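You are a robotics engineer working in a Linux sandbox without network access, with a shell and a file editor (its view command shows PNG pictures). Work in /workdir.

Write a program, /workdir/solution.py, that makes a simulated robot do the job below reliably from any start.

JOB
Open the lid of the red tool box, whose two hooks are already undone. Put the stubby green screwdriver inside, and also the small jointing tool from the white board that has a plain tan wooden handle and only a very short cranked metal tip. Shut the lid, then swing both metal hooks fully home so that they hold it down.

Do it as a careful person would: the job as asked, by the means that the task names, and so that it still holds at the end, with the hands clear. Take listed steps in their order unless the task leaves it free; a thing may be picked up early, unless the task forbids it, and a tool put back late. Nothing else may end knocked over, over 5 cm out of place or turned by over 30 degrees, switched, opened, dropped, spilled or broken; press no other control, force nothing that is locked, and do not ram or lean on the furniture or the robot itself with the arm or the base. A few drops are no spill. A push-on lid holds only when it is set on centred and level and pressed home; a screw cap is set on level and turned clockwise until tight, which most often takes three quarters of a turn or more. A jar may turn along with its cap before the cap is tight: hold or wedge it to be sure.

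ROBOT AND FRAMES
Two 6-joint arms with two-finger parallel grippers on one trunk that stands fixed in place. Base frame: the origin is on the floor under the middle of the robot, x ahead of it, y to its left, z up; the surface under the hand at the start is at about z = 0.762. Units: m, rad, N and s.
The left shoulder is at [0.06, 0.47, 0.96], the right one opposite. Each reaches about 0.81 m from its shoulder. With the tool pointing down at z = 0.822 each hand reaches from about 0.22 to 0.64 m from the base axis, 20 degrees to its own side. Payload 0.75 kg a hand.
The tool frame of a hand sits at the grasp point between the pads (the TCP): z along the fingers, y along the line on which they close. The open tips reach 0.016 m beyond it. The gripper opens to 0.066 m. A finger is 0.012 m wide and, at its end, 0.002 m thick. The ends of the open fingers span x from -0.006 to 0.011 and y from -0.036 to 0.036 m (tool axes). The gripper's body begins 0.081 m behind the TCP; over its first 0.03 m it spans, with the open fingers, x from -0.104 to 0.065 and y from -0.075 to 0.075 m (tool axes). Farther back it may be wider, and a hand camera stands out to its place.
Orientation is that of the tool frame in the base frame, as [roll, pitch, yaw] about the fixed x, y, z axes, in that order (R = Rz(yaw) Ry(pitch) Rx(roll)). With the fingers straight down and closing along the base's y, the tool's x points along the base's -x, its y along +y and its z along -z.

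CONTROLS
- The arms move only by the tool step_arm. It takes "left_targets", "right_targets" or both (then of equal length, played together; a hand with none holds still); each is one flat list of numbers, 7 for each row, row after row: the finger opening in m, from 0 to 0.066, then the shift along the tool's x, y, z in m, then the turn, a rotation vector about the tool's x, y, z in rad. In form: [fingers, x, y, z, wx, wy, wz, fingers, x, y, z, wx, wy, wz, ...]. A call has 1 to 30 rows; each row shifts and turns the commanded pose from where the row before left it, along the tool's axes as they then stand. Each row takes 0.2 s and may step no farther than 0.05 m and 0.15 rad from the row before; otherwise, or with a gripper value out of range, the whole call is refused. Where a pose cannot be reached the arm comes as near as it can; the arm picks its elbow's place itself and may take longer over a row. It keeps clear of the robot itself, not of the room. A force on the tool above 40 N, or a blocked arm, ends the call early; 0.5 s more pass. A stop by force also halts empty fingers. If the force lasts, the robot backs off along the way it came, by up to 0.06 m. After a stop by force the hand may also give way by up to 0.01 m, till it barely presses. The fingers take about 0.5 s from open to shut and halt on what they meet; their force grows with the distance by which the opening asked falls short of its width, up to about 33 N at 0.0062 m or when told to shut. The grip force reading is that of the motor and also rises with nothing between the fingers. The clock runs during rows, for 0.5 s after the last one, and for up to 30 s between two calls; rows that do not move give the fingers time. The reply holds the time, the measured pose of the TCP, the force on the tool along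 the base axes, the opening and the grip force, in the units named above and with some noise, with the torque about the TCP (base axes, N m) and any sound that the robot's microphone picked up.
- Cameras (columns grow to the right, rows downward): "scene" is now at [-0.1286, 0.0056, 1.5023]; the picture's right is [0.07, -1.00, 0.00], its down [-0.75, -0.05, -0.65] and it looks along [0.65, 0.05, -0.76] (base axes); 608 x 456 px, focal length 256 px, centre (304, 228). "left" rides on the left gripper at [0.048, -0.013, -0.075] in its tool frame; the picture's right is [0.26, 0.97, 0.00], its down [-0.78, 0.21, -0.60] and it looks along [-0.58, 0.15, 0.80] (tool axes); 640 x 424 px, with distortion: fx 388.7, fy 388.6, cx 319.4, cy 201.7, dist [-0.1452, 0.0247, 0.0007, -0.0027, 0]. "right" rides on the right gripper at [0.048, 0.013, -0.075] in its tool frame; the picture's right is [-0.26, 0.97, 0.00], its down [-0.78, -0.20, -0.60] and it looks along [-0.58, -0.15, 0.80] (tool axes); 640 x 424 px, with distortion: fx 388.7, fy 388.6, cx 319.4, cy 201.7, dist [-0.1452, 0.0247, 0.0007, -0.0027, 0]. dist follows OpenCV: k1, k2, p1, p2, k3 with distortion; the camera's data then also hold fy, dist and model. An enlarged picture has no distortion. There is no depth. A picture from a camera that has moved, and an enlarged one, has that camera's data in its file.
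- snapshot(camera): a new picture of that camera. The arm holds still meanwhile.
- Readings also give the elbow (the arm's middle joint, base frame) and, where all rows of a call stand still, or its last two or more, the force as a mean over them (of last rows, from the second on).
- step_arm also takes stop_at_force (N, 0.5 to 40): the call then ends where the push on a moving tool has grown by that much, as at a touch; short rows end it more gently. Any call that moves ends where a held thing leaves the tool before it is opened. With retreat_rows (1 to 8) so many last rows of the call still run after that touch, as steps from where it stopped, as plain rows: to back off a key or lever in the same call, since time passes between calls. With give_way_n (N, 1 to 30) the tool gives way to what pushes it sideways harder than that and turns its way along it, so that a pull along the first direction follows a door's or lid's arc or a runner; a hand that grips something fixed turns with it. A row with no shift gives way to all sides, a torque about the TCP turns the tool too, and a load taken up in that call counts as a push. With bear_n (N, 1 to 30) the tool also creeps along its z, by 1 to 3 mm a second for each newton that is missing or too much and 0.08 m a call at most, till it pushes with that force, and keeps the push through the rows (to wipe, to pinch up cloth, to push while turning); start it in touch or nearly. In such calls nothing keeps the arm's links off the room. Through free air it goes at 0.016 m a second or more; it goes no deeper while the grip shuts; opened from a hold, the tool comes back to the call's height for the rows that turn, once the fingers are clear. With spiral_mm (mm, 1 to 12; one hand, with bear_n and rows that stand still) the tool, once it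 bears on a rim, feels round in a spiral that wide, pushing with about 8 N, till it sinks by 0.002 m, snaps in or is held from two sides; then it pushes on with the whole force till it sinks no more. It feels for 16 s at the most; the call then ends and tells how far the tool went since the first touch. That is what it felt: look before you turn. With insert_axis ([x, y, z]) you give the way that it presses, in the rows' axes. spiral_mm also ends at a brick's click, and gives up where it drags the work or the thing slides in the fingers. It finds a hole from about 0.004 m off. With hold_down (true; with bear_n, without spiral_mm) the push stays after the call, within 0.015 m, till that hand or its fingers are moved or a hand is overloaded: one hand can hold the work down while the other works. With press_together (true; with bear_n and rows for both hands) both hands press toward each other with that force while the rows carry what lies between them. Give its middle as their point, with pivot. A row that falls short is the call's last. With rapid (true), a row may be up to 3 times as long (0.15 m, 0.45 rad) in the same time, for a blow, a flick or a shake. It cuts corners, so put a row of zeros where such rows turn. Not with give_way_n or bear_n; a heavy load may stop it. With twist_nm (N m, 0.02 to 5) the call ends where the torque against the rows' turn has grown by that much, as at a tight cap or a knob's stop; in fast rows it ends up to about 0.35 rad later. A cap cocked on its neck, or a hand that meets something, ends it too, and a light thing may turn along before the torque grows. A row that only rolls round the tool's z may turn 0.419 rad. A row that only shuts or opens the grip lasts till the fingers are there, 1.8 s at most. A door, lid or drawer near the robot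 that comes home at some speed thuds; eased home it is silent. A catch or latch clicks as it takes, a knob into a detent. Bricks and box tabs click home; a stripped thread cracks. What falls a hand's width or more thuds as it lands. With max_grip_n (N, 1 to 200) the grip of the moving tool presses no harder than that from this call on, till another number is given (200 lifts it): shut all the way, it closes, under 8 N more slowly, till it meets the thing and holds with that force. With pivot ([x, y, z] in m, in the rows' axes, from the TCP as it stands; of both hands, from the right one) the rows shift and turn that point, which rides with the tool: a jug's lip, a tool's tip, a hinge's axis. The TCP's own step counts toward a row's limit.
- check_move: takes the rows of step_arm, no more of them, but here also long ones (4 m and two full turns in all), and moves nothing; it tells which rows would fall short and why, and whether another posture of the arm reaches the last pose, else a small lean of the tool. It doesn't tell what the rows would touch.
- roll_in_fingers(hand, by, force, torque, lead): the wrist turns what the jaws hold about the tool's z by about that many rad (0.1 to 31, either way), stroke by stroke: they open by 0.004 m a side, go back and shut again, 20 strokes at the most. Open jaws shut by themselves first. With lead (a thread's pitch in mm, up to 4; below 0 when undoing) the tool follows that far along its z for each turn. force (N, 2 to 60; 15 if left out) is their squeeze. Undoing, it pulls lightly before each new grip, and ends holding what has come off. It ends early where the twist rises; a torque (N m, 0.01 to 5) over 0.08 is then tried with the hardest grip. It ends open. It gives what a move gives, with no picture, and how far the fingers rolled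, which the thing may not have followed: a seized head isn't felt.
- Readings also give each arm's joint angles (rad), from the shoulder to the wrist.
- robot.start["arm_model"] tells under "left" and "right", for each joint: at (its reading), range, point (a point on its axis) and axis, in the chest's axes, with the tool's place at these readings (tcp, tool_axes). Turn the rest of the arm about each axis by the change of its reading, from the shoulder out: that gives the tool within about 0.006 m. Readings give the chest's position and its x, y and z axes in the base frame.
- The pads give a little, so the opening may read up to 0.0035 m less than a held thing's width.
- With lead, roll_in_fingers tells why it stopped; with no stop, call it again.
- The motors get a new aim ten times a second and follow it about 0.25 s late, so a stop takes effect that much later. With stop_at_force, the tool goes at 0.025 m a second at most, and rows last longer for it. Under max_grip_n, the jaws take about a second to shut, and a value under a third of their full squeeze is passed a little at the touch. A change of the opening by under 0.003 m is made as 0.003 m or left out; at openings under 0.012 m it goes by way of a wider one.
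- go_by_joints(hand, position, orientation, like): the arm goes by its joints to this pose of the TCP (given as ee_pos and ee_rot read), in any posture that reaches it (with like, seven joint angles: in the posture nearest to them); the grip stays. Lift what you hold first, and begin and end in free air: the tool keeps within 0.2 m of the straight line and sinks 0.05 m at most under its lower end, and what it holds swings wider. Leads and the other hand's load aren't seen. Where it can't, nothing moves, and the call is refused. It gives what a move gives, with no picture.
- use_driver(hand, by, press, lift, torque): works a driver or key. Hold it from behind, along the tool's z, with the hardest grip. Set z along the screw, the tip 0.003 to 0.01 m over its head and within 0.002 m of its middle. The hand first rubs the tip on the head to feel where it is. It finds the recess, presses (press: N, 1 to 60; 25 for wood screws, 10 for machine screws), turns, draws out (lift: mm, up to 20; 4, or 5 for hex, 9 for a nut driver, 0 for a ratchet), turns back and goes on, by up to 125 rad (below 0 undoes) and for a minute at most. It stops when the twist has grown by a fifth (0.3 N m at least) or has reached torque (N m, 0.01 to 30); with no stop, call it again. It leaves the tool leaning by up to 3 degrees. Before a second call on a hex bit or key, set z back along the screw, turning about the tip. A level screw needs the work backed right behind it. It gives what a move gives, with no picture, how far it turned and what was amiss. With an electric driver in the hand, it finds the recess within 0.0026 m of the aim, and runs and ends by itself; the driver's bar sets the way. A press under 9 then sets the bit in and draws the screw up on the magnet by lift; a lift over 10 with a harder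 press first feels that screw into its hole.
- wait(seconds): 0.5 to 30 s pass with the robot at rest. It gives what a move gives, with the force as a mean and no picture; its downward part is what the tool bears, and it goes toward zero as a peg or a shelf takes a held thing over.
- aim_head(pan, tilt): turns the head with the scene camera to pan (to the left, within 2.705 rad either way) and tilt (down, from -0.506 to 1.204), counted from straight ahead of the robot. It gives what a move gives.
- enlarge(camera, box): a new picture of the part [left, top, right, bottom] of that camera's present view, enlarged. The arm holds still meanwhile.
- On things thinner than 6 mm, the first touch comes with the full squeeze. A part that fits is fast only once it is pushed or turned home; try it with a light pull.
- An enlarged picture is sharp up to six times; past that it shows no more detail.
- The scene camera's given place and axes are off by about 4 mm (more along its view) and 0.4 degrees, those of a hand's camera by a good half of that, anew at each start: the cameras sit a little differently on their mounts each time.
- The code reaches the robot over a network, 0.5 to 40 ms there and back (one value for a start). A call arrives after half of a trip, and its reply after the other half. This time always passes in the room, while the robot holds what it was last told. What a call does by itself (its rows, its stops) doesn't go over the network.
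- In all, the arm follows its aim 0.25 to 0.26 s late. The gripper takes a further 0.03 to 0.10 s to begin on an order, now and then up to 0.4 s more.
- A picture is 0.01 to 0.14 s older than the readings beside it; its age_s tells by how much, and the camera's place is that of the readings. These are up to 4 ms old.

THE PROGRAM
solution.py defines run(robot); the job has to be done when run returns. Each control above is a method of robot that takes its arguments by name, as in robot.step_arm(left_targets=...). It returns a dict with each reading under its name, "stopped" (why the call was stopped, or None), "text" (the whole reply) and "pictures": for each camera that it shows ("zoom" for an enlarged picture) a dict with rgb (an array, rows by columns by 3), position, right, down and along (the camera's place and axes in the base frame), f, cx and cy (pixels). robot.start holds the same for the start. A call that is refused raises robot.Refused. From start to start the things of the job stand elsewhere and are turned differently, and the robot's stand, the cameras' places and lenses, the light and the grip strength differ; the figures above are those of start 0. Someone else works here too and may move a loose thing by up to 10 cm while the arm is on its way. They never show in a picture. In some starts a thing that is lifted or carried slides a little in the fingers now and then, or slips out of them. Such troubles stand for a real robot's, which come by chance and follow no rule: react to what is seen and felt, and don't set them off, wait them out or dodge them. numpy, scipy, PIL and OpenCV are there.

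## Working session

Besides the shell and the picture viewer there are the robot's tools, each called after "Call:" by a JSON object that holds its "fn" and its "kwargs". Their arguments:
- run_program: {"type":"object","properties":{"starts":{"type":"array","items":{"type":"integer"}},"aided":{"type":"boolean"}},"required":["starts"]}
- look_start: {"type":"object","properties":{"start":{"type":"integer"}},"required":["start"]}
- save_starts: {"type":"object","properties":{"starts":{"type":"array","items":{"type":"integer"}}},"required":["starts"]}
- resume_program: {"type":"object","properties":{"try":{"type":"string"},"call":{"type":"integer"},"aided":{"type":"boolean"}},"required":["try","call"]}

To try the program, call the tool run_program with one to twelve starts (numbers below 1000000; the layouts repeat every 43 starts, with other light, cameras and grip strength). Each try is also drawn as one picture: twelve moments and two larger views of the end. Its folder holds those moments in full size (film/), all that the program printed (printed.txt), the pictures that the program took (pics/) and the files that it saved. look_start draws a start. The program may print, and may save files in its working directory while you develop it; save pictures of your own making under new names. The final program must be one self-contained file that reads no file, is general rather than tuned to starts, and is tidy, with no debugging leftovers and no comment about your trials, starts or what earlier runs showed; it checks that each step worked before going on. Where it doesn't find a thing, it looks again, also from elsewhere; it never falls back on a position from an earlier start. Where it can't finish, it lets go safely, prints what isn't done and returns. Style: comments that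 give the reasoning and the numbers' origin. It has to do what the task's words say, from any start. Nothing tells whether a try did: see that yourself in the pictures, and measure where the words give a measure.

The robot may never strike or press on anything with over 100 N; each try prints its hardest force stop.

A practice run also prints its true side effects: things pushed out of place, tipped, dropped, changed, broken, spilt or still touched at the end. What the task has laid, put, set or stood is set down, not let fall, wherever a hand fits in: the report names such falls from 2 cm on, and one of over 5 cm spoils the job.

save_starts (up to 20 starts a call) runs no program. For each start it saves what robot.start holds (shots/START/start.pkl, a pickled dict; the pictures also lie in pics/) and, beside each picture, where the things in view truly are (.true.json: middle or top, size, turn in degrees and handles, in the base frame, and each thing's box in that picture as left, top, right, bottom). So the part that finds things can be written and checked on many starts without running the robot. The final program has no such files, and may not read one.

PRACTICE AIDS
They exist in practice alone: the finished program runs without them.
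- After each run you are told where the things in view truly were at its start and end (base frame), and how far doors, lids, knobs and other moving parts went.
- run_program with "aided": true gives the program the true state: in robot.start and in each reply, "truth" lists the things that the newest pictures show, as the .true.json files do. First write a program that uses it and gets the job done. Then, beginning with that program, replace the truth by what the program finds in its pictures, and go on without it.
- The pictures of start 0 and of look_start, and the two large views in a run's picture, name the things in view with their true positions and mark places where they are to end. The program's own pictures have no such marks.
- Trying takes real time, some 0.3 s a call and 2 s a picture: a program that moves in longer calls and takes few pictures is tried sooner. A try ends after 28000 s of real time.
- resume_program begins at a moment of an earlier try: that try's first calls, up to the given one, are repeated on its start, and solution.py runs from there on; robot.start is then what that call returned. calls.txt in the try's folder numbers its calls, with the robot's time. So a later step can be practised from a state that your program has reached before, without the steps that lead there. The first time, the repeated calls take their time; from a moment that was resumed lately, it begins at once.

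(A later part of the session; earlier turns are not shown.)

```bash
cd /workdir && cat src/c_sight.py
```

```text
# ---------------------------------------------------------------- pictures
HEAD = 0                           # the scene camera, beside LEFT and RIGHT


class Picture:
    """A picture with its lens, its camera's given pose and the best estimate of the true one."""

    def __init__(self, data, camera, motors):
        self.rgb, self.camera, self.motors = data["rgb"], camera, motors
        self.given = shift(data["position"])
        axes = np.array([data["right"], data["down"], data["along"]]).T
        self.given[:3, :3] = Rotation.from_matrix(axes).as_matrix()
        self.pose = self.given
        self.focal = np.array([data["f"], data.get("fy", data["f"])])
        self.centre = np.array([data["cx"], data["cy"]]) - 0.5
        self.dist = np.array(data.get("dist", np.zeros(5)), float)
        # The square root evens out contrast between the lamps' glare and the shadows.
        self.tone = cv2.GaussianBlur(np.sqrt(self.rgb.astype(np.float32) + 4), (0, 0), 1.0)
        self.free = np.ones(self.rgb.shape[:2], np.float32)

    @property
    def eye(self):
        return self.pose[:3, 3]

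    def pixels(self, points, pose=None):
        pose = self.pose if pose is None else pose
        d = (points - pose[:3, 3]) @ pose[:3, :3]
        depth = np.maximum(d[..., 2], 1e-4)
        x, y = d[..., 0] / depth, d[..., 1] / depth
        k1, k2, p1, p2 = self.dist[:4]
        r = np.minimum(x * x + y * y, 2)           # the lens model holds only near the picture
        k = 1 + r * (k1 + r * k2)
        tangential = np.minimum(r, 1) < 1
        uv = np.stack([x * k + tangential * (2 * p1 * x * y + p2 * (r + 2 * x * x)),
                       y * k + tangential * (2 * p2 * x * y + p1 * (r + 2 * y * y))], -1)
        return np.clip(uv * self.focal + self.centre, -1e4, 1e4)

    def rays(self, uv):
        """Unit lines of sight through pixels (n, 2)."""
        flat = cv2.undistortPoints(((uv - self.centre) / self.focal)[:, None], np.eye(3), self.dist)
        return unit(np.c_[flat[:, 0], np.ones(len(uv))]) @ self.pose[:3, :3].T

    def mask(self, centres, radii):
        """Marks what these balls cover, with a margin that grows with their distance."""
        height, width = self.free.shape
        u, v = np.meshgrid(np.arange(1.5, width, 4), np.arange(1.5, height, 4))
        far = np.linalg.norm(centres - self.eye, axis=1)
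        radii = radii + 0.002 + 0.015 * far
        ahead = far > radii + 0.012                # the camera itself sits within some
        cosines = self.rays(np.c_[u.ravel(), v.ravel()]) @ unit(centres - self.eye)[ahead].T
        covered = (cosines > np.sqrt(1 - (radii / far)[ahead] ** 2)).any(1).reshape(u.shape)
        self.free = cv2.resize(np.float32(~covered), (width, height))

    def shows(self, points):
        return sample(self.free, self.pixels(points)) > 0.99

    def from_above(self, middle, radius, pixel):
        """What a camera in this place would see of a level square if it looked straight down."""
        steps = np.arange(-radius, radius, pixel)
        x, y = np.meshgrid(middle[0] + steps, middle[1] - steps)
        uv = self.pixels(np.stack([x, y, 0 * x + middle[2]], -1))
        blur = 0.4 * pixel * self.focal[0] / np.linalg.norm(middle - self.eye)
        top = Picture(dict(rgb=sample(cv2.GaussianBlur(self.rgb, (0, 0), blur), uv),
                           position=self.eye, right=X, down=-Y, along=-Z,
                           f=(self.eye[2] - middle[2]) / pixel,
                           cx=(self.eye[0] - x[0, 0]) / pixel + 0.5,
                           cy=(y[0, 0] - self.eye[1]) / pixel + 0.5), self.camera, self.motors)
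        top.free = cv2.erode(sample(self.free, uv), np.ones((3, 3)))
        return top

    def normals(self, points, ways):
        """Pixels of points on edges, and the directions across those edges in the picture."""
        uv = self.pixels(points)
        along = unit(self.pixels(points + 1e-4 * ways) - uv + 1e-12)
        return uv, along[..., ::-1] * [1, -1]

    def edge_maps(self, slack):
        """Edge strength, 0 to 1, across each of 12 directions, within slack pixels."""
        gx, gy = (cv2.Sobel(self.tone, -1, *d) / 4 for d in ((1, 0), (0, 1)))
        maps = []
        for a in degrees(0, 165, 15):
            c, s = np.float32([np.cos(a), np.sin(a)])
            across = np.linalg.norm(gx * c + gy * s, axis=2)
            across = np.maximum(across - np.linalg.norm(gy * c - gx * s, axis=2), 0)
            strength = np.where(self.free > 0.99, across / (across + 1), 0.15)
            maps.append(cv2.dilate(strength, np.ones((2 * slack + 1,) * 2, np.uint8)))
        return np.array(maps)

    def edge_strength(self, maps, points, ways):
        uv, normal = self.normals(points, ways)
        u, v = np.moveaxis(np.rint(uv).astype(int), -1, 0)
        inside = (u >= 0) & (v >= 0) & (u < maps.shape[2]) & (v < maps.shape[1])
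        return np.where(inside, maps[direction_bins(normal), v * inside, u * inside], 0.15)

    def redness(self):
        """Red over green: the box's paint keeps this under the blue lamp as under the orange."""
        red, green = self.tone[..., 0] ** 2, self.tone[..., 1] ** 2
        return (red - green) / (red + green + 20)


def direction_bins(normals):
    return np.rint(np.arctan2(normals[..., 1], normals[..., 0]) * 12 / np.pi).astype(int) % 12


def sample(image, uv, outside=0):
    """The image's values at pixels (..., 2)."""
    flat = np.float32(uv).reshape(-1, 2)
    padded = np.resize(flat, (len(flat) // 1000 + 1, 1000, 2))
    values = cv2.remap(image, padded, None, cv2.INTER_LINEAR, borderValue=(outside,) * 4)
    return values.reshape(-1, *image.shape[2:])[:len(flat)].reshape(uv.shape[:-1] + image.shape[2:])


def hidden(eye, points, solids):
    """Whether a solid stands between the eye and each point."""
    result = np.zeros(len(points), bool)
    for into, half, _ in solids:
        start = into[:3, :3] @ eye + into[:3, 3]
        way = place(into, points) - start + 1e-12
        near, far = np.sort([(-half - start) / way, (half - start) / way], 0)
        result |= (near.max(1) < np.minimum(far.min(1), 0.99)) & (far.min(1) > 0)
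    return result


def cuboid_edges(T, low, high, eye, step, radius=0.0):
    """Points on the edges of a cuboid that face the eye, and those edges' directions."""
    eye = place(inv(T), [eye])[0]
    low, high = np.minimum(low, high), np.maximum(low, high)
    points, ways = [], []
    for a, sb, sc in itertools.product(range(3), (-1, 1), (-1, 1)):
        way, faces = np.eye(3)[a], np.eye(3)[[(a + 1) % 3, (a + 2) % 3]] * [[sb], [sc]]
        out = faces.sum(0)
        corner = np.where(out > 0, high, low) * np.abs(out)
        facing = faces @ (eye - corner) > 0
        if facing.any():
            # A rounded edge shows its middle between two faces, else where sight grazes it.
            bulge = unit(out if facing.all() else np.cross(way, eye - corner))
            bulge *= np.sign(bulge @ out)
            t = np.arange(low[a] + 2 * radius + step / 2, high[a] - 2 * radius, step)
            points.append(corner + radius * (bulge - out) + np.outer(t, way))
            ways.append(np.tile(way, (len(t), 1)))
    return place(T, np.concatenate(points)), np.concatenate(ways) @ T[:3, :3].T


def box_parts(box, angle):
    """The box as one cuboid, or as two with its lid open."""
    w, l = HALF_W, HALF_L
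    if angle < 0.1:
        return [(box, (-w, -l, 0), (w, l, LID_TOP))]
    return [(box, (-w, -l, 0), (w, l, RIM)),
            (box @ lid_pose(angle), (-w, -l, RIM), (w, l, LID_TOP))]


def handle_edges(lid, eye, step):
    """Points on the outline of the handle's straight parts, and its directions there."""
    rods = [[(0, y, BAR_Z) for y in (-0.046, 0.046)],
            *([(0, end * BAR_HALF, z) for z in (0.167, 0.181)] for end in ENDS)]
    edges = []
    for a, b in place(lid, rods):
        axis = np.linspace(a, b, 2 + int(np.linalg.norm(b - a) / step))
        aside = BAR_R * unit(np.cross(b - a, a - eye))
        edges += [np.c_[axis + s * aside, 0 * axis + unit(b - a)] for s in (-1, 1)]
    return np.hsplit(np.concatenate(edges), 2)


def box_edges(box, angle, eye, step, others=()):
    """The box's edges in sight: points, directions, and each point's way as the lid opens."""
    parts = box_parts(box, angle)
    outlines = [cuboid_edges(*part, eye, step, 0.005) for part in parts]
    edges = []
    for index, (points, ways) in enumerate([*outlines, handle_edges(parts[-1][0], eye, step)]):
        solids = [block(*part) for other, part in enumerate(parts) if other != index]
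        swing = (index > 0) * np.cross(points - place(box, [HINGE]), box[:3, 1])
        edges.append(np.c_[points, ways, swing][~hidden(eye, points, [*solids, *others])])
    return np.hsplit(np.concatenate(edges), 3)


def box_scores(picture, maps, angle, box, moves):
    """How well the picture fits the box when that is shifted by each of these moves (n, 3).

    Its edges should be edges in the picture, with red inside them.
    """
    red = np.clip(picture.redness(), 0, 0.35) * picture.free + 0.1 * (1 - picture.free)
    points, ways, _ = box_edges(box, angle, picture.eye, 0.025)
    lattice = np.array(grid((0.12, 0.88), np.linspace(0.04, 0.96, 7), (0.12, 0.88))).T
    inside = np.concatenate([place(T, low + lattice * np.subtract(high, low))
                             for T, low, high in box_parts(box, angle)])
    return (picture.edge_strength(maps, points + moves[:, None], ways).mean(1)
            + 1.5 * sample(red, picture.pixels(inside + moves[:, None])).mean(1))


def search_box(picture, angle):
    """The best match for the box anywhere within reach, as (score, x, y, yaw)."""

    def best(maps, x, y, yaw, moves):
        scores = box_scores(picture, maps, angle, on_bench(x, y, yaw), moves)
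        return scores.max(), *((x, y) + moves[scores.argmax(), :2]), yaw

    scale = picture.focal[0] / 256
    coarse, fine = picture.edge_maps(round(2 * scale)), picture.edge_maps(round(0.7 * scale))
    far = np.array(grid(np.arange(-0.14, 0.26, 0.014), np.arange(-0.45, 0.45, 0.014), [0])).T
    near = np.array(grid(*[np.linspace(-0.02, 0.02, 11)] * 2, [0])).T
    found = sorted(best(coarse, 0.4, 0, yaw, far) for yaw in degrees(-90, 266 if angle else 86, 4))
    return max(best(fine, x, y, yaw + by, near)
               for _, x, y, yaw in found[-6:] for by in degrees(-3, 3, 1.5))


def hook_scores(picture, box, end):
    """How well the picture's edges fit a hook at each whole degree from -10 to 90."""
    maps = picture.edge_maps(1)
    scores = []
    for angle in degrees(-10, 90, 1):
        T = box @ hook_pose(end, angle)
        edges = [cuboid_edges(T, low, high, picture.eye, 0.002)
                 for low, high in HOOK_PARTS * [1, end, 1]]
        points, ways = (np.concatenate(e) for e in zip(*edges))
        scores.append(picture.edge_strength(maps, points, ways).mean())
    return np.array(scores)


# ---------------------------------------------------------------- what is truly where
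class Estimate:
    """A Kalman filter for the box's pose, the errors of cameras and arms, and the lid's angle.

    The hands lie some degrees from where their motors say.  An offset on each joint accounts
    for that, and every picture of the box, whose shape is known, tells something about them.
    """
    BOX = slice(0, 3)
    MOUNT = {HEAD: slice(3, 9), LEFT: slice(9, 15), RIGHT: slice(15, 21)}
    JOINTS = {LEFT: slice(21, 27), RIGHT: slice(27, 33)}
    LID = 33

    def __init__(self):
        self.x = np.zeros(34)
        head = [0.004, 0.004, 0.006] + [0.007] * 3
        hand = [0.002] * 3 + [0.004] * 3
        offsets = [0.014, 0.008, 0.012, 0.035, 0.028, 0.035]       # the wrist's are the larger
        self.P = np.diag(np.r_[1, 1, 1, head, hand, hand, offsets, offsets, 0] ** 2)
        self.random = np.random.default_rng(0)

    @property
    def box(self):
        return on_bench(*self.x[self.BOX])

    @property
    def lid(self):
        return self.x[self.LID]

    def offsets(self, side):
        return self.x[self.JOINTS[side]]

    def set_box(self, box, spread):
        self.x[self.BOX] = *box[:2, 3], yaw_of(box)
        self.P[self.BOX] = self.P[:, self.BOX] = 0
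        self.loosen_box(spread)

    def set_lid(self, angle, spread=0):
        self.x[self.LID] = angle
        self.P[self.LID] = self.P[:, self.LID] = 0
        self.P[self.LID, self.LID] = spread ** 2

    def loosen_box(self, spread):
        """The box may have slid by about so much, at its middle and at its ends."""
        self.P[self.BOX, self.BOX] += np.diag([spread, spread, spread / HALF_L]) ** 2

    def camera(self, picture, x=None):
        x, side = self.x if x is None else x, picture.camera
        pose = picture.given @ nudge(x[self.MOUNT[side]])
        if side == HEAD:
            return pose
        true = tool_pose(side, picture.motors + x[self.JOINTS[side]])
        return true @ inv(tool_pose(side, picture.motors)) @ pose

    def learn(self, picture, others):
        """Fits the box's edges in a picture and takes that in.  Tells whether they fitted."""
        def seen_from(x):
            return inv(on_bench(*x[self.BOX])) @ self.camera(picture, x)

        back = inv(seen_from(self.x))
        H = np.array([[*twist(seen_from(self.x + d) @ back), d[self.LID]]
                      for d in 1e-6 * np.eye(len(self.x))]).T / 1e-6
        # An arm's offsets drift a little with posture and load.  They may also be five times as
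        # far from what is believed, but then some 20 more points have to lie on edges.
        drift = np.zeros(len(self.x))
        if picture.camera != HEAD:
            drift[self.JOINTS[picture.camera]] = 0.002, 0.0015, 0.002, 0.005, 0.004, 0.007
        fits = []
        for times, doubt in ((1, 0), (5, 15)):
            P = self.P + np.diag(times * drift) ** 2
            S = H @ P @ H.T + np.diag([0.0005] * 3 + [0.001] * 4) ** 2
            for start in np.zeros(7), *self.random.normal(size=(3, 7)):
                fit = self.fit(picture, others, S, start)
                fits += [(fit[0] - doubt, *fit[1:], P, S)] if fit else []
        if fits:
            _, change, left, P, S = best_first(fits)[0]
            gain = P @ H.T @ inv(S)
            self.x += gain @ change
            self.P = P - gain @ (S - left) @ gain.T
        picture.pose = self.camera(picture)
        return bool(fits)

    def fit(self, picture, others, S, z):
        """How the camera's pose in the box's frame and the lid's angle differ from what is
        expected, as (score, difference, covariance), or None.

        S is the prior covariance.  z counts in its standard deviations and is searched from here.
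        """
        box, given, root = self.box, self.camera(picture), np.linalg.cholesky(S)

        def posed(z):
            return box @ nudge(root[:6] @ z) @ inv(box) @ given

        for reach in (None, 10, 4, 3):
            picture.pose = posed(z)
            step = 4 * max(np.linalg.norm(picture.eye - box[:3, 3]) - 0.1, 0.15) / picture.focal[0]
            edges = box_edges(box, self.lid + root[6] @ z, picture.eye, step, others)
            shown = picture.shows(edges[0])
            if shown.sum() < 30:
                return None
            points, ways, swing = (part[shown] for part in edges)
            uv, normal = picture.normals(points, ways)
            J = np.array([((picture.pixels(points + root[6] @ d * swing, posed(z + d)) - uv)
                           * normal).sum(1) for d in 1e-3 * np.eye(7)]).T / 1e-3
            span = reach or int(np.clip(3 * np.linalg.norm(J, axis=1).max(), 8, 80))
            strength = edge_profiles(picture, uv, normal, span)
            if reach is None:
                z = self.search(strength, J, z)
                continue
            # The strongest edge near each point, to a fraction of a pixel.
            at = np.argmax(strength - 0.1 * np.linspace(-1, 1, 2 * span + 1) ** 2, 1)
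            rows, inner = np.arange(len(at)), np.clip(at, 1, 2 * span - 1)
            a, b, c = (strength[rows, inner + k] for k in (-1, 0, 1))
            good = (at == inner) & (b > 0.35)
            off = inner - span + np.clip(0.5 * (a - c) / (a - 2 * b + c - 1e-9), -1, 1)
            change = np.zeros(7)
            for scale in np.geomspace(span / 2, 1, 8):
                agree = good / (1 + ((off - J @ change) / scale) ** 2) ** 2
                # Neighbouring points err alike, so each counts as if it were 3 px uncertain.
                A = J.T @ (agree[:, None] * J) / 9 + np.eye(7)
                change = np.linalg.solve(A, J.T @ (agree * off) / 9 - z)
            z = z + change
        if (agree > 0.3).mean() < 0.4 or np.linalg.norm(z) > 7:
            return None
        return (agree * b - 0.15).sum() - z @ z, root @ z, root @ inv(A) @ root.T

    def search(self, strength, J, z):
        """Random search around z, narrowing in rounds, for what puts most points on edges."""
        span, steps = strength.shape[1] // 2, self.random.normal(size=(6000, 7))
        for width, spread in ((9, 0.3), (7, 0.2), (5, 0.1), (3, 0.05), (3, 0.03), (1, 0)):
            table = np.pad(maximum_filter1d(strength, width, axis=1), ((0, 0), (1, 1)),
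                           constant_values=0.25)
            at = np.clip(np.rint(steps @ J.T).astype(int) + span + 1, 0, 2 * span + 2)
            score = table[np.arange(len(J)), at].sum(1) - ((z + steps) ** 2).sum(1)
            best = steps[np.argsort(-score)[:30]]
            steps = np.r_[best, self.random.normal(np.repeat(best, 40, 0), spread)]
        return z + best[0]


def edge_profiles(picture, uv, normal, span):
    """Edge strength, 0 to 1, at each pixel within span across the given edge points."""
    line = uv[:, None] + normal[:, None] * np.arange(-span - 1, span + 2)[:, None]
    along = normal[:, None, ::-1] * [2, -2]
    tone = sum(sample(picture.tone, line + k * along) for k in (-1, 0, 1)) / 3
    contrast = np.linalg.norm(tone[:, 2:] - tone[:, :-2], axis=2)
    free = sample(picture.free, line) > 0.99
    return np.where(free[:, 2:] & free[:, :-2], contrast / (contrast + 1), 0.25)
```

```bash
cd /workdir && cat src/d_arm.py src/e_things.py
```

```text
# ---------------------------------------------------------------- moving the arms
FAST, SLOW = 0.028, 0.008          # metres a row: through free air, and near or at things


class Halted(Trouble):
    """The robot ended a move early."""


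class Arm:
    """One arm, moved in true joint angles.

    A soft joint with friction comes to rest short of its command, and lower.  So the command
    leads the wanted angle by that much, on whichever side the joint last moved to.
    """

    def __init__(self, side, estimate, start):
        self.side, self.name, self.estimate = side, NAME[side], estimate
        self.opening, self.load = OPEN, None
        self.pulling = np.zeros(6)         # -1 to 1: where in its play each joint's command lies
        self.read(start)
        self.planned = self.motors         # what the present command should give in free air
        self.mount = inv(self.pose) @ Picture(start["pictures"][self.name], side, None).given

    def read(self, reply):
        T = shift(reply[self.name + "_ee_pos"])
        T[:3, :3] = Rotation.from_euler("xyz", reply[self.name + "_ee_rot"]).as_matrix()
        self.motors = joints(self.side, T)[0]
        self.width = reply[self.name + "_grip_width"]

    @property
    def q(self):
        return self.motors + self.estimate.offsets(self.side)

    @property
    def pose(self):
        return tool_pose(self.side, self.q)

    @property
    def aim(self):
        return tool_pose(self.side, self.planned + self.estimate.offsets(self.side))

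    def command(self):
        """The commanded pose.  Play and sag were measured on free moves in many postures."""
        heading = turn(2, -self.side * self.planned[0]) @ shift(-shoulder(self.side))
        lever = np.dot([1 / 2, 1 / 3, 1 / 6], [(heading @ T)[0, 3]      # of the arm's weight
                                                for T in links(self.side, self.planned)])
        play = np.array([0.0033, 0.010 + 0.026 * abs(lever), 0.0075, 0.0032, 0.0044, 0.0033])
        sag = np.array([0, 0.068 * lever, 0.0055, 0, 0, 0])
        return tool_pose(self.side, self.planned + play * self.pulling - sag)

    def rows(self, way):
        """Rows for step_arm that lead through these motor angles."""
        rows = []
        for motors in way:
            before = self.command()
            turned = np.clip((motors - self.planned) / 0.001, -0.7, 0.7)
            self.pulling, self.planned = np.clip(self.pulling + turned, -1, 1), motors
            rows += [self.opening, *twist(inv(before) @ self.command())]
        return [float(value) for value in rows]

    def along(self, poses):
        """True joint angles along straight lines from where the hand is meant to be."""
        poses = [self.aim, *np.reshape(poses, (-1, 4, 4))]
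        line = [between(a, b, t) for a, b in zip(poses, poses[1:]) for t in np.linspace(0, 1, 6)]
        return joints(self.side, np.array(line))[0]


class Arms(dict):
    """Both arms by side, and the moves that they make alone or together."""

    def __init__(self, robot, estimate):
        super().__init__({side: Arm(side, estimate, robot.start) for side in NAME})
        self.robot = robot

    def call(self, rows, **options):
        try:
            reply = self.robot.step_arm(**{NAME[side] + "_targets": rows[side] for side in rows},
                                        **options)
        except self.robot.Refused as refusal:
            raise Trouble(f"a move was refused: {refusal}") from refusal
        for arm in self.values():
            arm.read(reply)
        if reply["stopped"] or "out of reach" in reply["text"]:
            for side in rows:
                self[side].planned, self[side].pulling = self[side].motors, np.zeros(6)
            raise Halted(str(reply["stopped"] or "a move fell short"))

    def can_go(self, side, way):
        """Asks the robot, which also knows where an arm would meet its body, about a way."""
        arm = copy.copy(self[side])
        rows = arm.rows(way[4::5] - arm.estimate.offsets(side))
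        try:
            reply = self.robot.check_move(**{arm.name + "_targets": rows})
        except self.robot.Refused:
            return False
        return "fall short" not in reply["text"]

    def play(self, ways, pace, pressing=False, ease=0):
        """Moves arms along their true joint angles, in step, at about this pace.

        Afterward a hand's lag is taken to last, so that the next move makes up for it, unless
        the hand is pressing on something.  The last bit, as long as ease, goes at a quarter pace.
        """
        ways = {side: np.r_[[self[side].planned], way - self[side].estimate.offsets(side)]
                for side, way in ways.items()}
        effort = 0
        for side, way in ways.items():
            poses = tool_pose(side, way)
            steps = np.array([apart(a, b) for a, b in zip(poses, poses[1:])])
            effort = np.maximum(effort, np.c_[steps, np.abs(np.diff(way, axis=0))].dot(
                np.diag([1] + [0.25] * 7)).max(1))
        done = np.r_[0, np.cumsum(effort + 1e-9)]
        done += 3 * np.maximum(done - max(done[-1] - ease, 0), 0)
        marks = np.linspace(0, done[-1], max(4, 2 + int(done[-1] / pace)))[1:]
        for part in np.array_split(marks, 1 + len(marks) // 30):
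            self.call({side: self[side].rows(interp1d(done, way, axis=0)(part))
                       for side, way in ways.items()})
        for side in () if pressing else ways:
            self[side].planned = self[side].motors

    def move(self, side, poses, pace=SLOW, pressing=False, ease=0):
        self.play({side: self[side].along(poses)}, pace, pressing, ease)

    def follow(self, side, path, pace=SLOW, ease=0):
        """Goes along a path from where the hand has got to on it."""
        nearest = np.linalg.norm(path[:, :3, 3] - self[side].pose[:3, 3], axis=1).argmin()
        self.move(side, path[min(nearest + 1, len(path) - 1):], pace, ease=ease)

    def settle(self, side, pose, within=0.002):
        """Goes to a pose nearby, and corrects what is left."""
        for _ in range(3):
            self.move(side, pose)
            left = apart(self[side].pose, pose)[0]
            if left < within or left > 0.012:      # that far off, something is in the way
                break
        note("  settle", side, round(left * 1000, 1))

    def lower(self, side, poses, pace=SLOW):
        """Goes down along poses.  A hand that comes to rest on something sooner eases off there."""
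        arm, pose = self[side], poses[-1]
        self.move(side, poses, pace, pressing=True, ease=0.008)
        short = arm.pose[2, 3] - pose[2, 3]
        note("lower", ((arm.pose[:3, 3] - pose[:3, 3]) * 1000).round(1))
        if short > 0.003:
            self.move(side, slide(2, short) @ pose)
        elif apart(arm.pose, pose)[0] > 0.002:
            arm.planned = arm.motors
            self.move(side, pose)

    def back_off(self, side):
        self.move(side, self[side].aim @ slide(2, -0.06), 2 * SLOW)

    def grip(self, side, opening, force=200):
        self[side].opening = opening
        self.call({side: [opening, 0, 0, 0, 0, 0, 0]}, max_grip_n=force)
        return self[side].width

    def open(self, side, opening):
        if self[side].opening != opening:
            self.grip(side, opening)


# ---------------------------------------------------------------- the other things on the bench
def search_tin(picture, around=None):
    """The best match for the tin's outline, as (score, place): anywhere, or around a place."""
    a = degrees(0, 350, 10)
    rim = np.c_[TIN_R * np.cos(a), TIN_R * np.sin(a), 0 * a + TIN_TOP]
    if around is None:
        x, y = grid(np.arange(0.26, 0.62, 0.007), np.arange(-0.55, 0.55, 0.007))
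    else:
        x, y = grid(*(middle + np.linspace(-0.015, 0.015, 21) for middle in around))
    feet = np.c_[x, y, 0 * x][:, None]
    across = TIN_R * unit(np.cross(feet - picture.eye, Z))
    heights = np.outer(np.linspace(TABLE + 0.02, TIN_TOP - 0.02, 9), Z)
    flanks = np.concatenate([feet + across + heights, feet - across + heights], 1)
    maps = picture.edge_maps(2 if around is None else 1)
    score = (picture.edge_strength(maps, feet + rim, unit(np.cross(Z, rim))).mean(1)
             + picture.edge_strength(maps, flanks, Z).mean(1)) / 2
    return score.max(), feet[score.argmax(), 0, :2]


# The parts of a tool's likeness.  There are two flanks, up to three bands of skin and up to two
# pieces of metal.  BEYOND is where the metal would go on if it were a longer tool's.
BEYOND, BUTT, FLANK, SKIN, METAL = 0, 1, 2, 4, 7


def tool_rings(tool):
    """A tool as rings: centre, axis, radius, the normal's share along and across, and the part."""
    rings = []
    for a, b in zip(np.array(tool.outline), np.array(tool.outline[1:])):
        way, count = unit(b - a), int(np.ceil(np.linalg.norm(b - a) / (0.15 * tool.half)))
        rings += [(x, 0, 0, *X, r, -way[1], way[0], BUTT if x < -0.85 * tool.half else FLANK)
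                  for x, r in a + np.outer(np.arange(count) + 0.5, b - a) / count]
    pieces = list(enumerate(zip(np.array(tool.metal), np.array(tool.metal[1:])), METAL))
    for part, (a, b) in pieces + [(BEYOND, pieces[-1][1])]:
        rings += [(*(a + t * (b - a)), 0, *unit(b - a), 0, METAL_R, 0, 1, part)
                  for t in ((1.2, 1.35, 1.5) if part == BEYOND else np.linspace(0.2, 0.92, 5))]
    return np.hsplit(np.array(rings), [3, 6, 7, 8, 9])


def likeness(parts):
    """One score, 0 to 1, from those of the parts (first axis).  The weakest count most."""
    parts[BEYOND] = 1 - parts[BEYOND]
    return (np.maximum(parts, 0.01) ** -2).mean(0) ** -0.5


class ToolSearch:
    """Looks for a tool in a picture, within a radius of a point and at that point's height.

    The picture is redrawn as from above, a millimetre to the pixel.  Slopes are those of the
    brightness's logarithm, so that they are alike in light and in shade.
    """
    PIXEL = 0.001

    def __init__(self, picture, tool, middle, radius):
        self.tool, self.middle, self.radius = tool, middle, radius
        self.top = picture.from_above(middle, radius + 2 * tool.half + 0.06, self.PIXEL)
        tone = cv2.GaussianBlur(np.log(np.float32(self.top.rgb) + 15), (0, 0), 0.7)
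        gx, gy = (cv2.Sobel(tone, -1, *d) / 8 for d in ((1, 0), (0, 1)))
        xx, xy, yy = ((a * b).mean(2) for a, b in ((gx, gx), (gx, gy), (gy, gy)))
        ways = np.float32([(np.cos(a), np.sin(a)) for a in degrees(0, 165, 15)])
        slopes = [np.sqrt(np.abs(xx * c * c + 2 * xy * c * s + yy * s * s)) for c, s in ways]
        edges = []
        for k, way in enumerate(ways):     # an edge is steeper than what lies beside it
            beside = sum(cv2.warpAffine(slopes[k], np.c_[np.eye(2), step * way], xx.shape[::-1])
                         for step in (-2.5, 2.5))
            sharp = np.maximum(slopes[k] - slopes[k - 6] - 0.45 * beside, 0)
            edges.append(sharp / (sharp + 0.015))
        if tool is SCREWDRIVER:
            # Green ends and a grey middle.  The lamps are blue and orange, so green is told
            # against the mean of red and blue.  Amid the box's paint the light itself may be red.
            red, green, blue = np.moveaxis(cv2.blur(tone, (3, 3)), 2, 0)
            cast = np.clip(1.5 * cv2.blur(red - green, (60, 60)) - 0.4, 0, 0.5)
            ends, waist = (np.minimum(green - (r + blue) / 2 - 0.08, green - r + 0.15) / 0.12
                            for r in (red - cast, red))
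            skin = [np.clip(ends, 0, 1), np.clip(1 - waist, 0, 1)]
        else:
            # Shaded across, as it is round, and plain along, where the others are speckled.
            soft = [cv2.blur(slope, (5, 5)) for slope in slopes]
            skin = [across / (across + 0.01) / (1 + (along / 0.012) ** 2)
                    for across, along in zip(soft, soft[6:] + soft[:6])]
        # What speaks for the tool at each pixel, with edges allowed to lie 1 or 2 pixels off.
        # What isn't in sight counts about as much as a chance match.
        self.maps = {}
        for slack in (1, 2):
            disc = cv2.getStructuringElement(cv2.MORPH_ELLIPSE, (2 * slack + 1,) * 2)
            maps = [cv2.blur(cv2.dilate(edge, disc), (3, 3)) for edge in edges] + skin
            maps.append(np.full_like(xx, 0.3))
            self.maps[slack] = np.where(self.top.free > 0.99, maps, np.float32(0.3))

    def probes(self, states):
        """Where each state is looked up, as (map, row, column), and each part's weights."""
        tool, top, poses = self.tool, self.top, lying(self.tool, states)
        centre, axis, radius, along, across, part = tool_rings(tool)
        sight = unit(centre - place(inv(poses), [top.eye]))
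        ahead = (sight * axis).sum(-1, keepdims=True)
        away = unit(sight - ahead * axis)
        side = np.cross(axis, away)
        # The outline lies where the surface's normal is square to the line of sight.
        cos = np.clip(-along * ahead / (across * np.sqrt(1 - ahead ** 2)), -1, 1)
        radials = [cos * away + s * np.sqrt(1 - cos ** 2) * side for s in (-1, 1)]
        points = [centre + radius * radial for radial in radials]
        ways = [np.cross(along * axis + across * radial, sight) for radial in radials]
        parts = [part[:, 0], part[:, 0] + (part[:, 0] == FLANK)]
        body = (radius[:, 0] > 0.7 * tool.radius) & (np.abs(centre[:, 0]) < 0.045)
        band = np.digitize(centre[body, 0], (-0.019, 0.015)) * (tool is SCREWDRIVER)
        for s in (-0.55, 0, 0.55):
            points.append((centre + radius * (s * side - np.sqrt(1 - s * s) * away))[:, body])
            ways.append(0 * points[-1] + X)
            parts.append(SKIN + band)
        uv, normal = top.normals(place(poses, np.hstack(points)),
                                 np.hstack(ways) @ np.swapaxes(poses[:, :3, :3], 1, 2))
        layers, skin = direction_bins(normal), np.s_[:, 2 * len(centre):]
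        layers[skin] = 12 + (np.tile(band % 2, 3) if tool is SCREWDRIVER else layers[skin])
        layers[np.hstack([cos[..., 0]] * 2 + [cos[:, body, 0]] * 3) < -0.9] = -1     # the far side
        u, v = np.moveaxis(np.clip(np.rint(uv).astype(int), 0, len(top.rgb) - 1), -1, 0)
        weights = np.hstack(parts) == np.unique(np.hstack(parts))[:, None]
        return (layers, v, u), np.float32(weights / weights.sum(1, keepdims=True))

    def matches(self, yaws, overs, count=1):
        """The best few matches as (score, state), the best first.  Tries every third pixel."""
        yaw, over = grid(yaws, overs)
        states = np.c_[np.tile(self.middle, (len(yaw), 1)), yaw, over]
        probes, weights = self.probes(states)
        n, found = int(self.radius / self.PIXEL), []
        for state, *own in zip(states, *probes):
            values = [self.maps[2][k, v - n:v + n:3, u - n:u + n:3] for k, v, u in zip(*own)]
            scores = likeness(np.tensordot(weights, values, 1))
            v, u = np.unravel_index(scores.argmax(), scores.shape)
            found.append((scores.max(), state + self.PIXEL * np.r_[3 * u - n, n - 3 * v, 0, 0, 0]))
        best = []
        for _, state in best_first(found):
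            if all(np.linalg.norm((state - other) * [1, 1, 1, 0.05, 1]) > 0.02 for other in best):
                best.append(state)
        return best_first(self.refine(state) for state in best[:count])

    def refine(self, state):
        """Improves a match by a random search that narrows in rounds."""
        random = np.random.default_rng(0)
        states = state[None]
        for slack, spread in ((2, 1), (2, 0.6), (1, 0.4), (1, 0.2)):
            steps = spread * random.normal(size=(150, 5)) * [0.002, 0.002, 0, 0.04, 0]
            states = np.r_[states, np.resize(states, steps.shape) + steps]
            probes, weights = self.probes(states)
            scores = likeness(weights @ self.maps[slack][probes].T)
            states = states[np.argsort(-scores)[:10]]
        return scores.max(), states[0]
```

```bash
cd /workdir && sed -n 1,380p src/f_job.py
```

```text
# ---------------------------------------------------------------- the job
SLIDE, LID = "slide", "lid"        # a piece of work is named by these, a tool or a hook's end
Held = namedtuple("Held", "tool side grasp way_back opening")
# A tool in full sight scores over SURE; other tools, edges and shadows seldom reach LIKELY.
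LIKELY, SURE = 0.46, 0.55


class Unseen(Trouble):
    """No camera can be brought to a place."""


def holds(tool, width):
    """Whether the fingers stand as they do on a tool's handle, which tapers."""
    return -0.009 < width - 2 * tool.radius < 0.006


def nearest_first(places, point):
    return sorted(places, key=lambda entry: np.linalg.norm(entry[0][:2] - point[:2]))


class Job:
    def __init__(self, robot):
        self.robot = robot
        self.estimate = Estimate()
        self.arms = Arms(robot, self.estimate)
        self.overview = Picture(robot.start["pictures"]["scene"], HEAD, None)
        self.home = None                   # where the box belongs
        self.last_seen = None              # where it stood, unless a hand has been at it since
        self.tin = None
        self.calibrated = False
        self.places = {}                   # of the tools outside the box, as last seen
        self.lost = {}                     # where those were last whose place isn't known
        self.misses = dict.fromkeys(TOOLS, 0)
        self.stowed = {}                   # of those laid in it, in its frame
        self.held = None
        self.pushes = dict.fromkeys(ENDS, 0)
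        self.knocked = {}                  # the angles of hooks that were seen farther open
        self.hooked = set()
        self.setbacks = 0                  # tries that have failed since the last step that worked
        self.slides = 0
        self.way_out = []                  # the moves that take the hands safely off their work

    @property
    def box(self):
        return self.estimate.box

    @property
    def lid(self):
        return self.estimate.lid

    # ------------------------------------------------------------ what is in the way
    def room(self, weight=1, but=None):
        """The solids beside the box.  The weight is for when a hand is to come close to them."""
        tin = [] if self.tin is None else tin_solids(self.tin, weight)
        tools = [tool_solids(tool, pose) for tool, pose in self.places.items() if tool is not but]
        return sum(tools, BODY + tin + [slab(TABLE, weight)])

    def room_for(self, tool, box):
        """What a hand that stows a tool has to mind."""
        inside = [tool_solids(other, box @ pose) for other, pose in self.stowed.items()]
        return sum(inside, self.room(3, tool))

    def obstacles(self, side):
        """All that a travelling arm keeps off.  The clutter on the board is under 70 mm high."""
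        box = [] if self.home is None else box_solids(self.box, self.lid)
        return self.room() + [slab(TABLE + 0.07)] + box + arm_solids(-side, self.arms[-side].q)

    # ------------------------------------------------------------ getting about
    def travel(self, side, pose):
        arm = self.arms[side]
        ways = plan_travels(side, arm.q, joints(side, pose)[0], arm.opening, self.obstacles(side),
                            arm.load)
        way = next(filter(partial(self.arms.can_go, side), itertools.islice(ways, 30)), None)
        if way is None:
            raise Trouble(f"the {arm.name} arm finds no free way")
        self.arms.play({side: way}, FAST)

    def park(self, *sides):
        """Takes hands up and aside, out of the scene camera's sight of the bench."""
        for side in sides or NAME:
            rest = shift([0.28, -0.55 * side, 1.16]) @ DOWN
            if apart(self.arms[side].pose, rest)[0] > 0.05:
                self.travel(side, rest)

    def approach(self, side, path, opening):
        """Goes to the first pose of a path at the box and looks.  Returns the path, corrected.

        Where the lid's angle proves different, the path's first three poses go with the lid.
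        """
        box, lid = self.box, self.lid
        self.arms.open(side, opening)
        self.travel(side, path[0])
        self.check_box(self.look(side))
        if apart(box, self.box)[0] > 0.025:
            raise Trouble("the box has been moved")
        self.last_seen = None
        swung = lid_pose((self.lid - lid) * (np.arange(len(path)) < 3))
        return self.box @ swung @ inv(box) @ path

    def letting_go(self, side, opening, path):
        return [partial(self.arms.open, side, opening),
                partial(self.arms.follow, side, path, 2 * SLOW)]

    def leave(self, way_out=None):
        """Takes the hands off their work.  If that is interrupted, a further call goes on."""
        self.way_out = way_out or self.way_out
        while self.way_out:
            self.way_out[0]()
            del self.way_out[0]

    # ------------------------------------------------------------ looking
    def develop(self, data, camera):
        picture = Picture(data, camera, self.arms[camera].motors if camera else None)
        picture.pose = self.estimate.camera(picture)
        balls = [arm_balls(side, arm.q, arm.width, arm.load) for side, arm in self.arms.items()]
        picture.mask(*(np.concatenate(part) for part in zip(*balls)))
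        return picture

    def look(self, side):
        return self.develop(self.robot.snapshot(camera=NAME[side])["pictures"][NAME[side]], side)

    def zoom(self, point, radius):
        """The scene camera's enlarged picture of what lies within this radius of a point."""
        size = np.array(self.overview.rgb.shape[1::-1])
        half = radius * self.overview.focal[0] / np.linalg.norm(point - self.overview.eye)
        half = np.minimum(half * size / size[1], size / 2)
        middle = np.clip(self.overview.pixels(np.asarray(point)), half, size - half)
        frame = [int(round(value)) for value in np.r_[middle - half, middle + half]]
        return self.develop(self.robot.enlarge(camera="scene", box=frame)["pictures"]["zoom"], HEAD)

    def view(self, side, target, distance, wish=-Z, near=None):
        """Takes a hand's camera to see a point, and looks."""
        arm = self.arms[side]
        plan = plan_view(target, distance, wish, side, arm.mount, arm.q if near is None else near,
                         self.obstacles(side))
        if not plan:
            raise Unseen(f"the {arm.name} camera can't be brought to look")
        self.arms.open(side, OPEN)
        self.travel(side, plan.path[0])
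        return self.look(side)

    def side_for(self, point):
        """The arm on a point's side; the other one makes way."""
        side = LEFT if point[1] > 0 else RIGHT
        self.park(-side)
        return side

    def learn(self, picture):
        tin = [] if self.tin is None else tin_solids(self.tin)
        return self.estimate.learn(picture, BODY[:1] + tin)

    def check_box(self, picture):
        """Refines the box's pose from a hand's picture, or else from the scene camera's."""
        if not self.learn(picture) and not self.learn(self.zoom(self.box[:3, 3] + 0.1 * Z, 0.27)):
            raise Trouble("the box is not where it was")

    def survey(self):
        """Finds out where the box and the tin stand, and whether the box is open."""
        self.park()
        picture = self.zoom([0.42, 0, TABLE + 0.1], 0.42)
        self.find_tin(picture)
        self.find_box(picture)
        if self.home is None:
            self.find_front()
            self.home = self.box
        elif self.last_seen is not None and apart(self.last_seen, self.box)[0] > 0.015:
            self.home = self.box @ inv(self.last_seen) @ self.home     # someone else has moved it
        self.last_seen = self.box

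    def find_box(self, picture):
        """Searches the whole bench each time: near a wrong place the long edges may fit as well."""
        angles = [0] if self.home is None else [0, LID_OPEN]
        found = [(*search_box(picture, angle), angle) for angle in angles]
        note("lid", np.round([f[0] for f in found], 2))
        _, x, y, yaw, angle = max(found, key=lambda fit: fit[0] + 0.05 * (fit[-1] == self.lid))
        if not angle and self.home is not None:    # shut, the box looks alike from front and back
            yaw += np.pi * (np.cos(yaw - yaw_of(self.home)) < 0)
        far, turned = apart(self.box, on_bench(x, y, yaw))
        if far > 0.012 or turned > 0.07:
            self.estimate.set_box(on_bench(x, y, yaw), 0.01)
        self.estimate.loosen_box(0.004)
        self.estimate.set_lid(angle)
        if not self.learn(self.zoom(self.box[:3, 3] + 0.1 * Z, 0.29)):
            raise Trouble("the tool box is not to be seen")

    def find_front(self):
        """Turns the box's frame so that its x points to the side with the hooks."""
        self.estimate.x[2] += np.pi * (self.box[0, 0] > 0)
        picture = self.zoom(place(self.box, [[HALF_W, 0, 0.1]])[0], 0.17)
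        self.learn(picture)
        scores = [hook_scores(picture, self.box, end) for end in ENDS]
        note("front", [(float(s.max().round(2)), float(np.median(s).round(2)), int(s.argmax() - 10)) for s in scores])
        self.estimate.x[2] -= np.pi * (np.mean([s.max() - np.median(s) for s in scores]) < 0.12)

    def find_tin(self, picture):
        """Finds the tin, the one tall thing beside the box."""
        score, tin = search_tin(picture, search_tin(picture)[1])
        if self.tin is None or score > 0.7:        # else the open lid hides it
            self.tin = tin
        note("tin", score, tin)

    def calibrate(self):
        """Shows the box to each hand's camera from two postures, to learn that arm's offsets."""
        for side in NAME:
            middle = self.box[:3, 3] + 0.1 * Z
            inward = unit((middle - shoulder(side)) * [1, 1, 0])
            for wish in (0.7 * inward - Z, 0.5 * np.cross(inward, Z) * side - 0.2 * inward - Z):
                self.check_box(self.view(side, middle - 0.04 * inward, 0.33, wish))
            self.park(side)
        self.calibrated = True

    # ------------------------------------------------------------ the lid
    def take_handle(self, side, path):
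        path = self.approach(side, path, BAR_OPENING)
        self.way_out[:0] = self.letting_go(side, BAR_OPENING, path[1::-1])
        self.arms.move(side, between(path[0], path[1], 0.6))
        self.arms.settle(side, path[1])
        if not 0.005 < self.arms.grip(side, 0, 20) < 0.017:
            raise Trouble("the fingers missed the lid's handle")
        return path

    def lowering(self, side, path):
        """The moves that ease the lid home by its handle and let go, from where it is held.

        The hand aims 3 mm low, so that the lid rests before the fingers open.
        """
        down = np.array([*path[:-2], slide(2, -0.003) @ path[-2]])
        return [partial(self.arms.follow, side, down, SLOW / 2, ease=0.03),
                partial(self.estimate.set_lid, 0), *self.letting_go(side, BAR_OPENING, path[-2:])]

    def raising(self, side, swing):
        """The moves that carry the lid to wide open on the forked fingers and draw them off."""
        return [partial(self.arms.follow, side, swing[2:-1], ease=0.015),
                partial(self.estimate.set_lid, LID_OPEN),
                partial(self.arms.follow, side, swing[-2:], 2 * SLOW)]

    def relay(self, side, pose):
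        """Makes ready for the other hand to take the lid over from this one, at this pose.

        Under the lid's weight the hand lags, which is made up for once; still the lid stands a few
        degrees off, and the box has slid some millimetres.  Should the handing over fail, the
        other hand has to be gone before the lid goes back.
        """
        self.arms.move(side, pose)
        self.estimate.set_lid(RELAY, 0.045)
        self.estimate.loosen_box(0.006)
        self.way_out.insert(0, partial(self.park, -side))

    def lid_plans(self):
        """Plans for the handle and the fork, with their paths in the box's frame."""
        ease, *plans = plan_lid(self.box, self.room())
        if ease < -0.5:
            raise Trouble("the lid is out of reach")
        return [plan and plan._replace(path=inv(self.box) @ plan.path) for plan in plans]

    def open_lid(self):
        handle, fork = self.lid_plans()
        path = self.take_handle(handle.side, self.box @ handle.path)
        self.way_out = self.lowering(handle.side, path[-2::-1])
        if fork:
            self.arms.move(handle.side, path[2:-1])
            self.relay(handle.side, path[-2])
            swing = self.approach(fork.side, self.box @ fork.path, OPEN)
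            self.way_out[:0] = self.letting_go(fork.side, OPEN, swing[2::-1])
            self.arms.move(fork.side, between(swing[0], swing[1], 0.4))
            self.arms.move(fork.side, swing[1:3])
            self.leave([*self.letting_go(handle.side, BAR_OPENING, path[-2:]),
                        partial(self.park, handle.side), *self.raising(fork.side, swing)])
        else:
            # The grip ends 10 mm short of the lid's stop, lest the box tip; the lid goes the rest
            # on the open fingers.  They open 5 mm a side only: a tip that digs into the lid sticks.
            short = between(path[-2], path[-3], 0.01 / apart(path[-2], path[-3])[0])
            self.arms.move(handle.side, [*path[2:-2], short], ease=0.01)
            self.estimate.set_lid(LID_OPEN)
            self.leave(self.letting_go(handle.side, 0.022, np.array([short, *path[-2:]])))

    def shut_lid(self):
        handle, fork = self.lid_plans()
        if fork:
            swing = self.approach(fork.side, self.box @ fork.path[::-1], OPEN)[::-1]
            self.way_out = self.raising(fork.side, swing)
            self.arms.move(fork.side, between(swing[-1], swing[-2], 0.4))
            self.arms.move(fork.side, swing[-2:1:-1])
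            self.relay(fork.side, swing[2])
        path = self.take_handle(handle.side, self.box @ handle.path[::-1])
        way_out = self.lowering(handle.side, path[1:])
        if fork:           # 3 degrees up take the lid off the fork, which would drag the box along
            self.arms.move(handle.side, self.box @ lid_pose(0.05) @ inv(self.box) @ path[1])
            way_out[:0] = [partial(self.arms.follow, fork.side, swing[2::-1]),
                           partial(self.park, fork.side)]
        self.leave(way_out)

    # ------------------------------------------------------------ the tools
    def sweep(self, tool):
        """Pictures of all places where a tool may lie, each with a middle and a radius to search.

        The scene camera comes first.  Then the hands look, beginning where the tool was last, or
        else where the box hides the board from the scene camera.
        """
        low = (TABLE + BOARD_TOP) / 2 + tool.radius
        on_tin = np.r_[self.tin, TIN_TOP + tool.radius]
        eye = self.overview.eye
        sight = self.box[:3, 3] + LID_TOP * Z - eye
        hint = self.lost.get(tool, eye + sight * (low - eye[2]) / sight[2])
        tiles = nearest_first([(np.array([0.52, y, low]), 0.28) for y in (-0.4, 0, 0.4)], hint)
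        spots = [(point, 0.17) for point in
                 np.array(grid((0.31, 0.49, 0.67), np.linspace(-0.6, 0.6, 7), [low])).T]
        inside = place(self.box, [(0, y, WALL + tool.radius) for y in (-0.1, 0.1)])
        spots += [(point, 0.12) for point in inside if self.lid]
        self.park()
        for middle, radius in [(on_tin, TIN_R)] * (tool is SCREWDRIVER) + tiles:
            yield self.zoom(middle, radius + 0.04), middle, radius
        for middle, radius in nearest_first(spots + [(on_tin, TIN_R)], hint):
            with suppress(Unseen):
                yield self.view(self.side_for(middle), middle, 0.36), middle, radius

    def matches(self, tool, picture, middle, radius, yaws):
        """The best few matches as (score, state), weighed by their place.

        The shade in the box costs about 0.07, and a lost tool is seldom far from where it was.
        """
        found = ToolSearch(picture, tool, middle, radius).matches(yaws, tool.overs, 3)
        return best_first(
            (score + 0.07 * self.in_box(state)
             - 0.15 * np.linalg.norm(state[:2] - self.lost.get(tool, state)[:2]), state)
            for score, state in found)

    def find(self, tool, least=LIKELY):
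        """A tool's pose, or None.  A likely match is checked at once, doubtful ones at the end."""
        doubtful = []
        for picture, middle, radius in self.sweep(tool):
            for score, state in self.matches(tool, picture, middle, radius, degrees(0, 355, 5)):
                note("  match", picture.camera, round(float(score), 2), state)
                if score > LIKELY:
                    score, pose = self.confirm(tool, picture.eye, state)
                    if score > SURE:
                        return pose
                doubtful.append((score, picture.eye, state))
        checked = best_first(self.confirm(tool, *match[1:]) for match in best_first(doubtful)[:4])
        return checked[0][1] if checked and checked[0][0] > least else None

    def confirm(self, tool, eye, state):
        """Looks at a match from another side.  Returns its score and its pose.

        The two lines of sight cross at the tool, which tells what it lies on.
        """
        first = unit(state[:3] - eye)
        aside = unit(first * [1, 1, 0] + 1e-6)
        try:
            picture = self.view(self.side_for(state), middle_of(tool, lying(tool, state)), 0.28,
                                -Z - 0.5 * aside)
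        except Unseen:
            return 0, None
        yaws = state[3] + degrees(-20, 20, 5)
        score, state = self.matches(tool, picture, state[:3], 0.04, yaws)[0]
        second = unit(state[:3] - picture.eye)
        reach = np.linalg.lstsq(np.c_[second, -first], eye - picture.eye, rcond=None)[0][0]
        # The crossing errs by a few millimetres, mostly upward, and tells little where the lines
        # are nearly parallel.
        height = picture.eye[2] + reach * second[2] if first @ second < 0.96 else state[2]
        state[:3] += second * (self.rest_height(tool, state, height) - state[2]) / second[2]
        note("  confirm", round(float(score), 2), state, round(height, 4), np.degrees(np.arccos(first @ second)).round())
        return score, lying(tool, state)

    def rest_height(self, tool, point, height):
        """The height of a tool's axis: on the level that fits a measured height, if one does."""
        ground = TABLE + WALL * self.in_box(point)
        levels = np.array([ground, BOARD_TOP, TIN_TOP]) + tool.radius
        level = levels[levels < height + 0.006].max(initial=levels[0])
        return level if height - level < 0.012 else height - 0.004

    def in_box(self, point):
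        x, y, z = place(inv(self.box), [point[:3]])[0]
        return abs(x) < HALF_W and abs(y) < HALF_L and z < RIM / 2

    def spot(self, tool, picture, least, radius=0.013):
        """Corrects a tool's place from a hand's picture, where it should score at least so much."""
        self.learn(picture)
```

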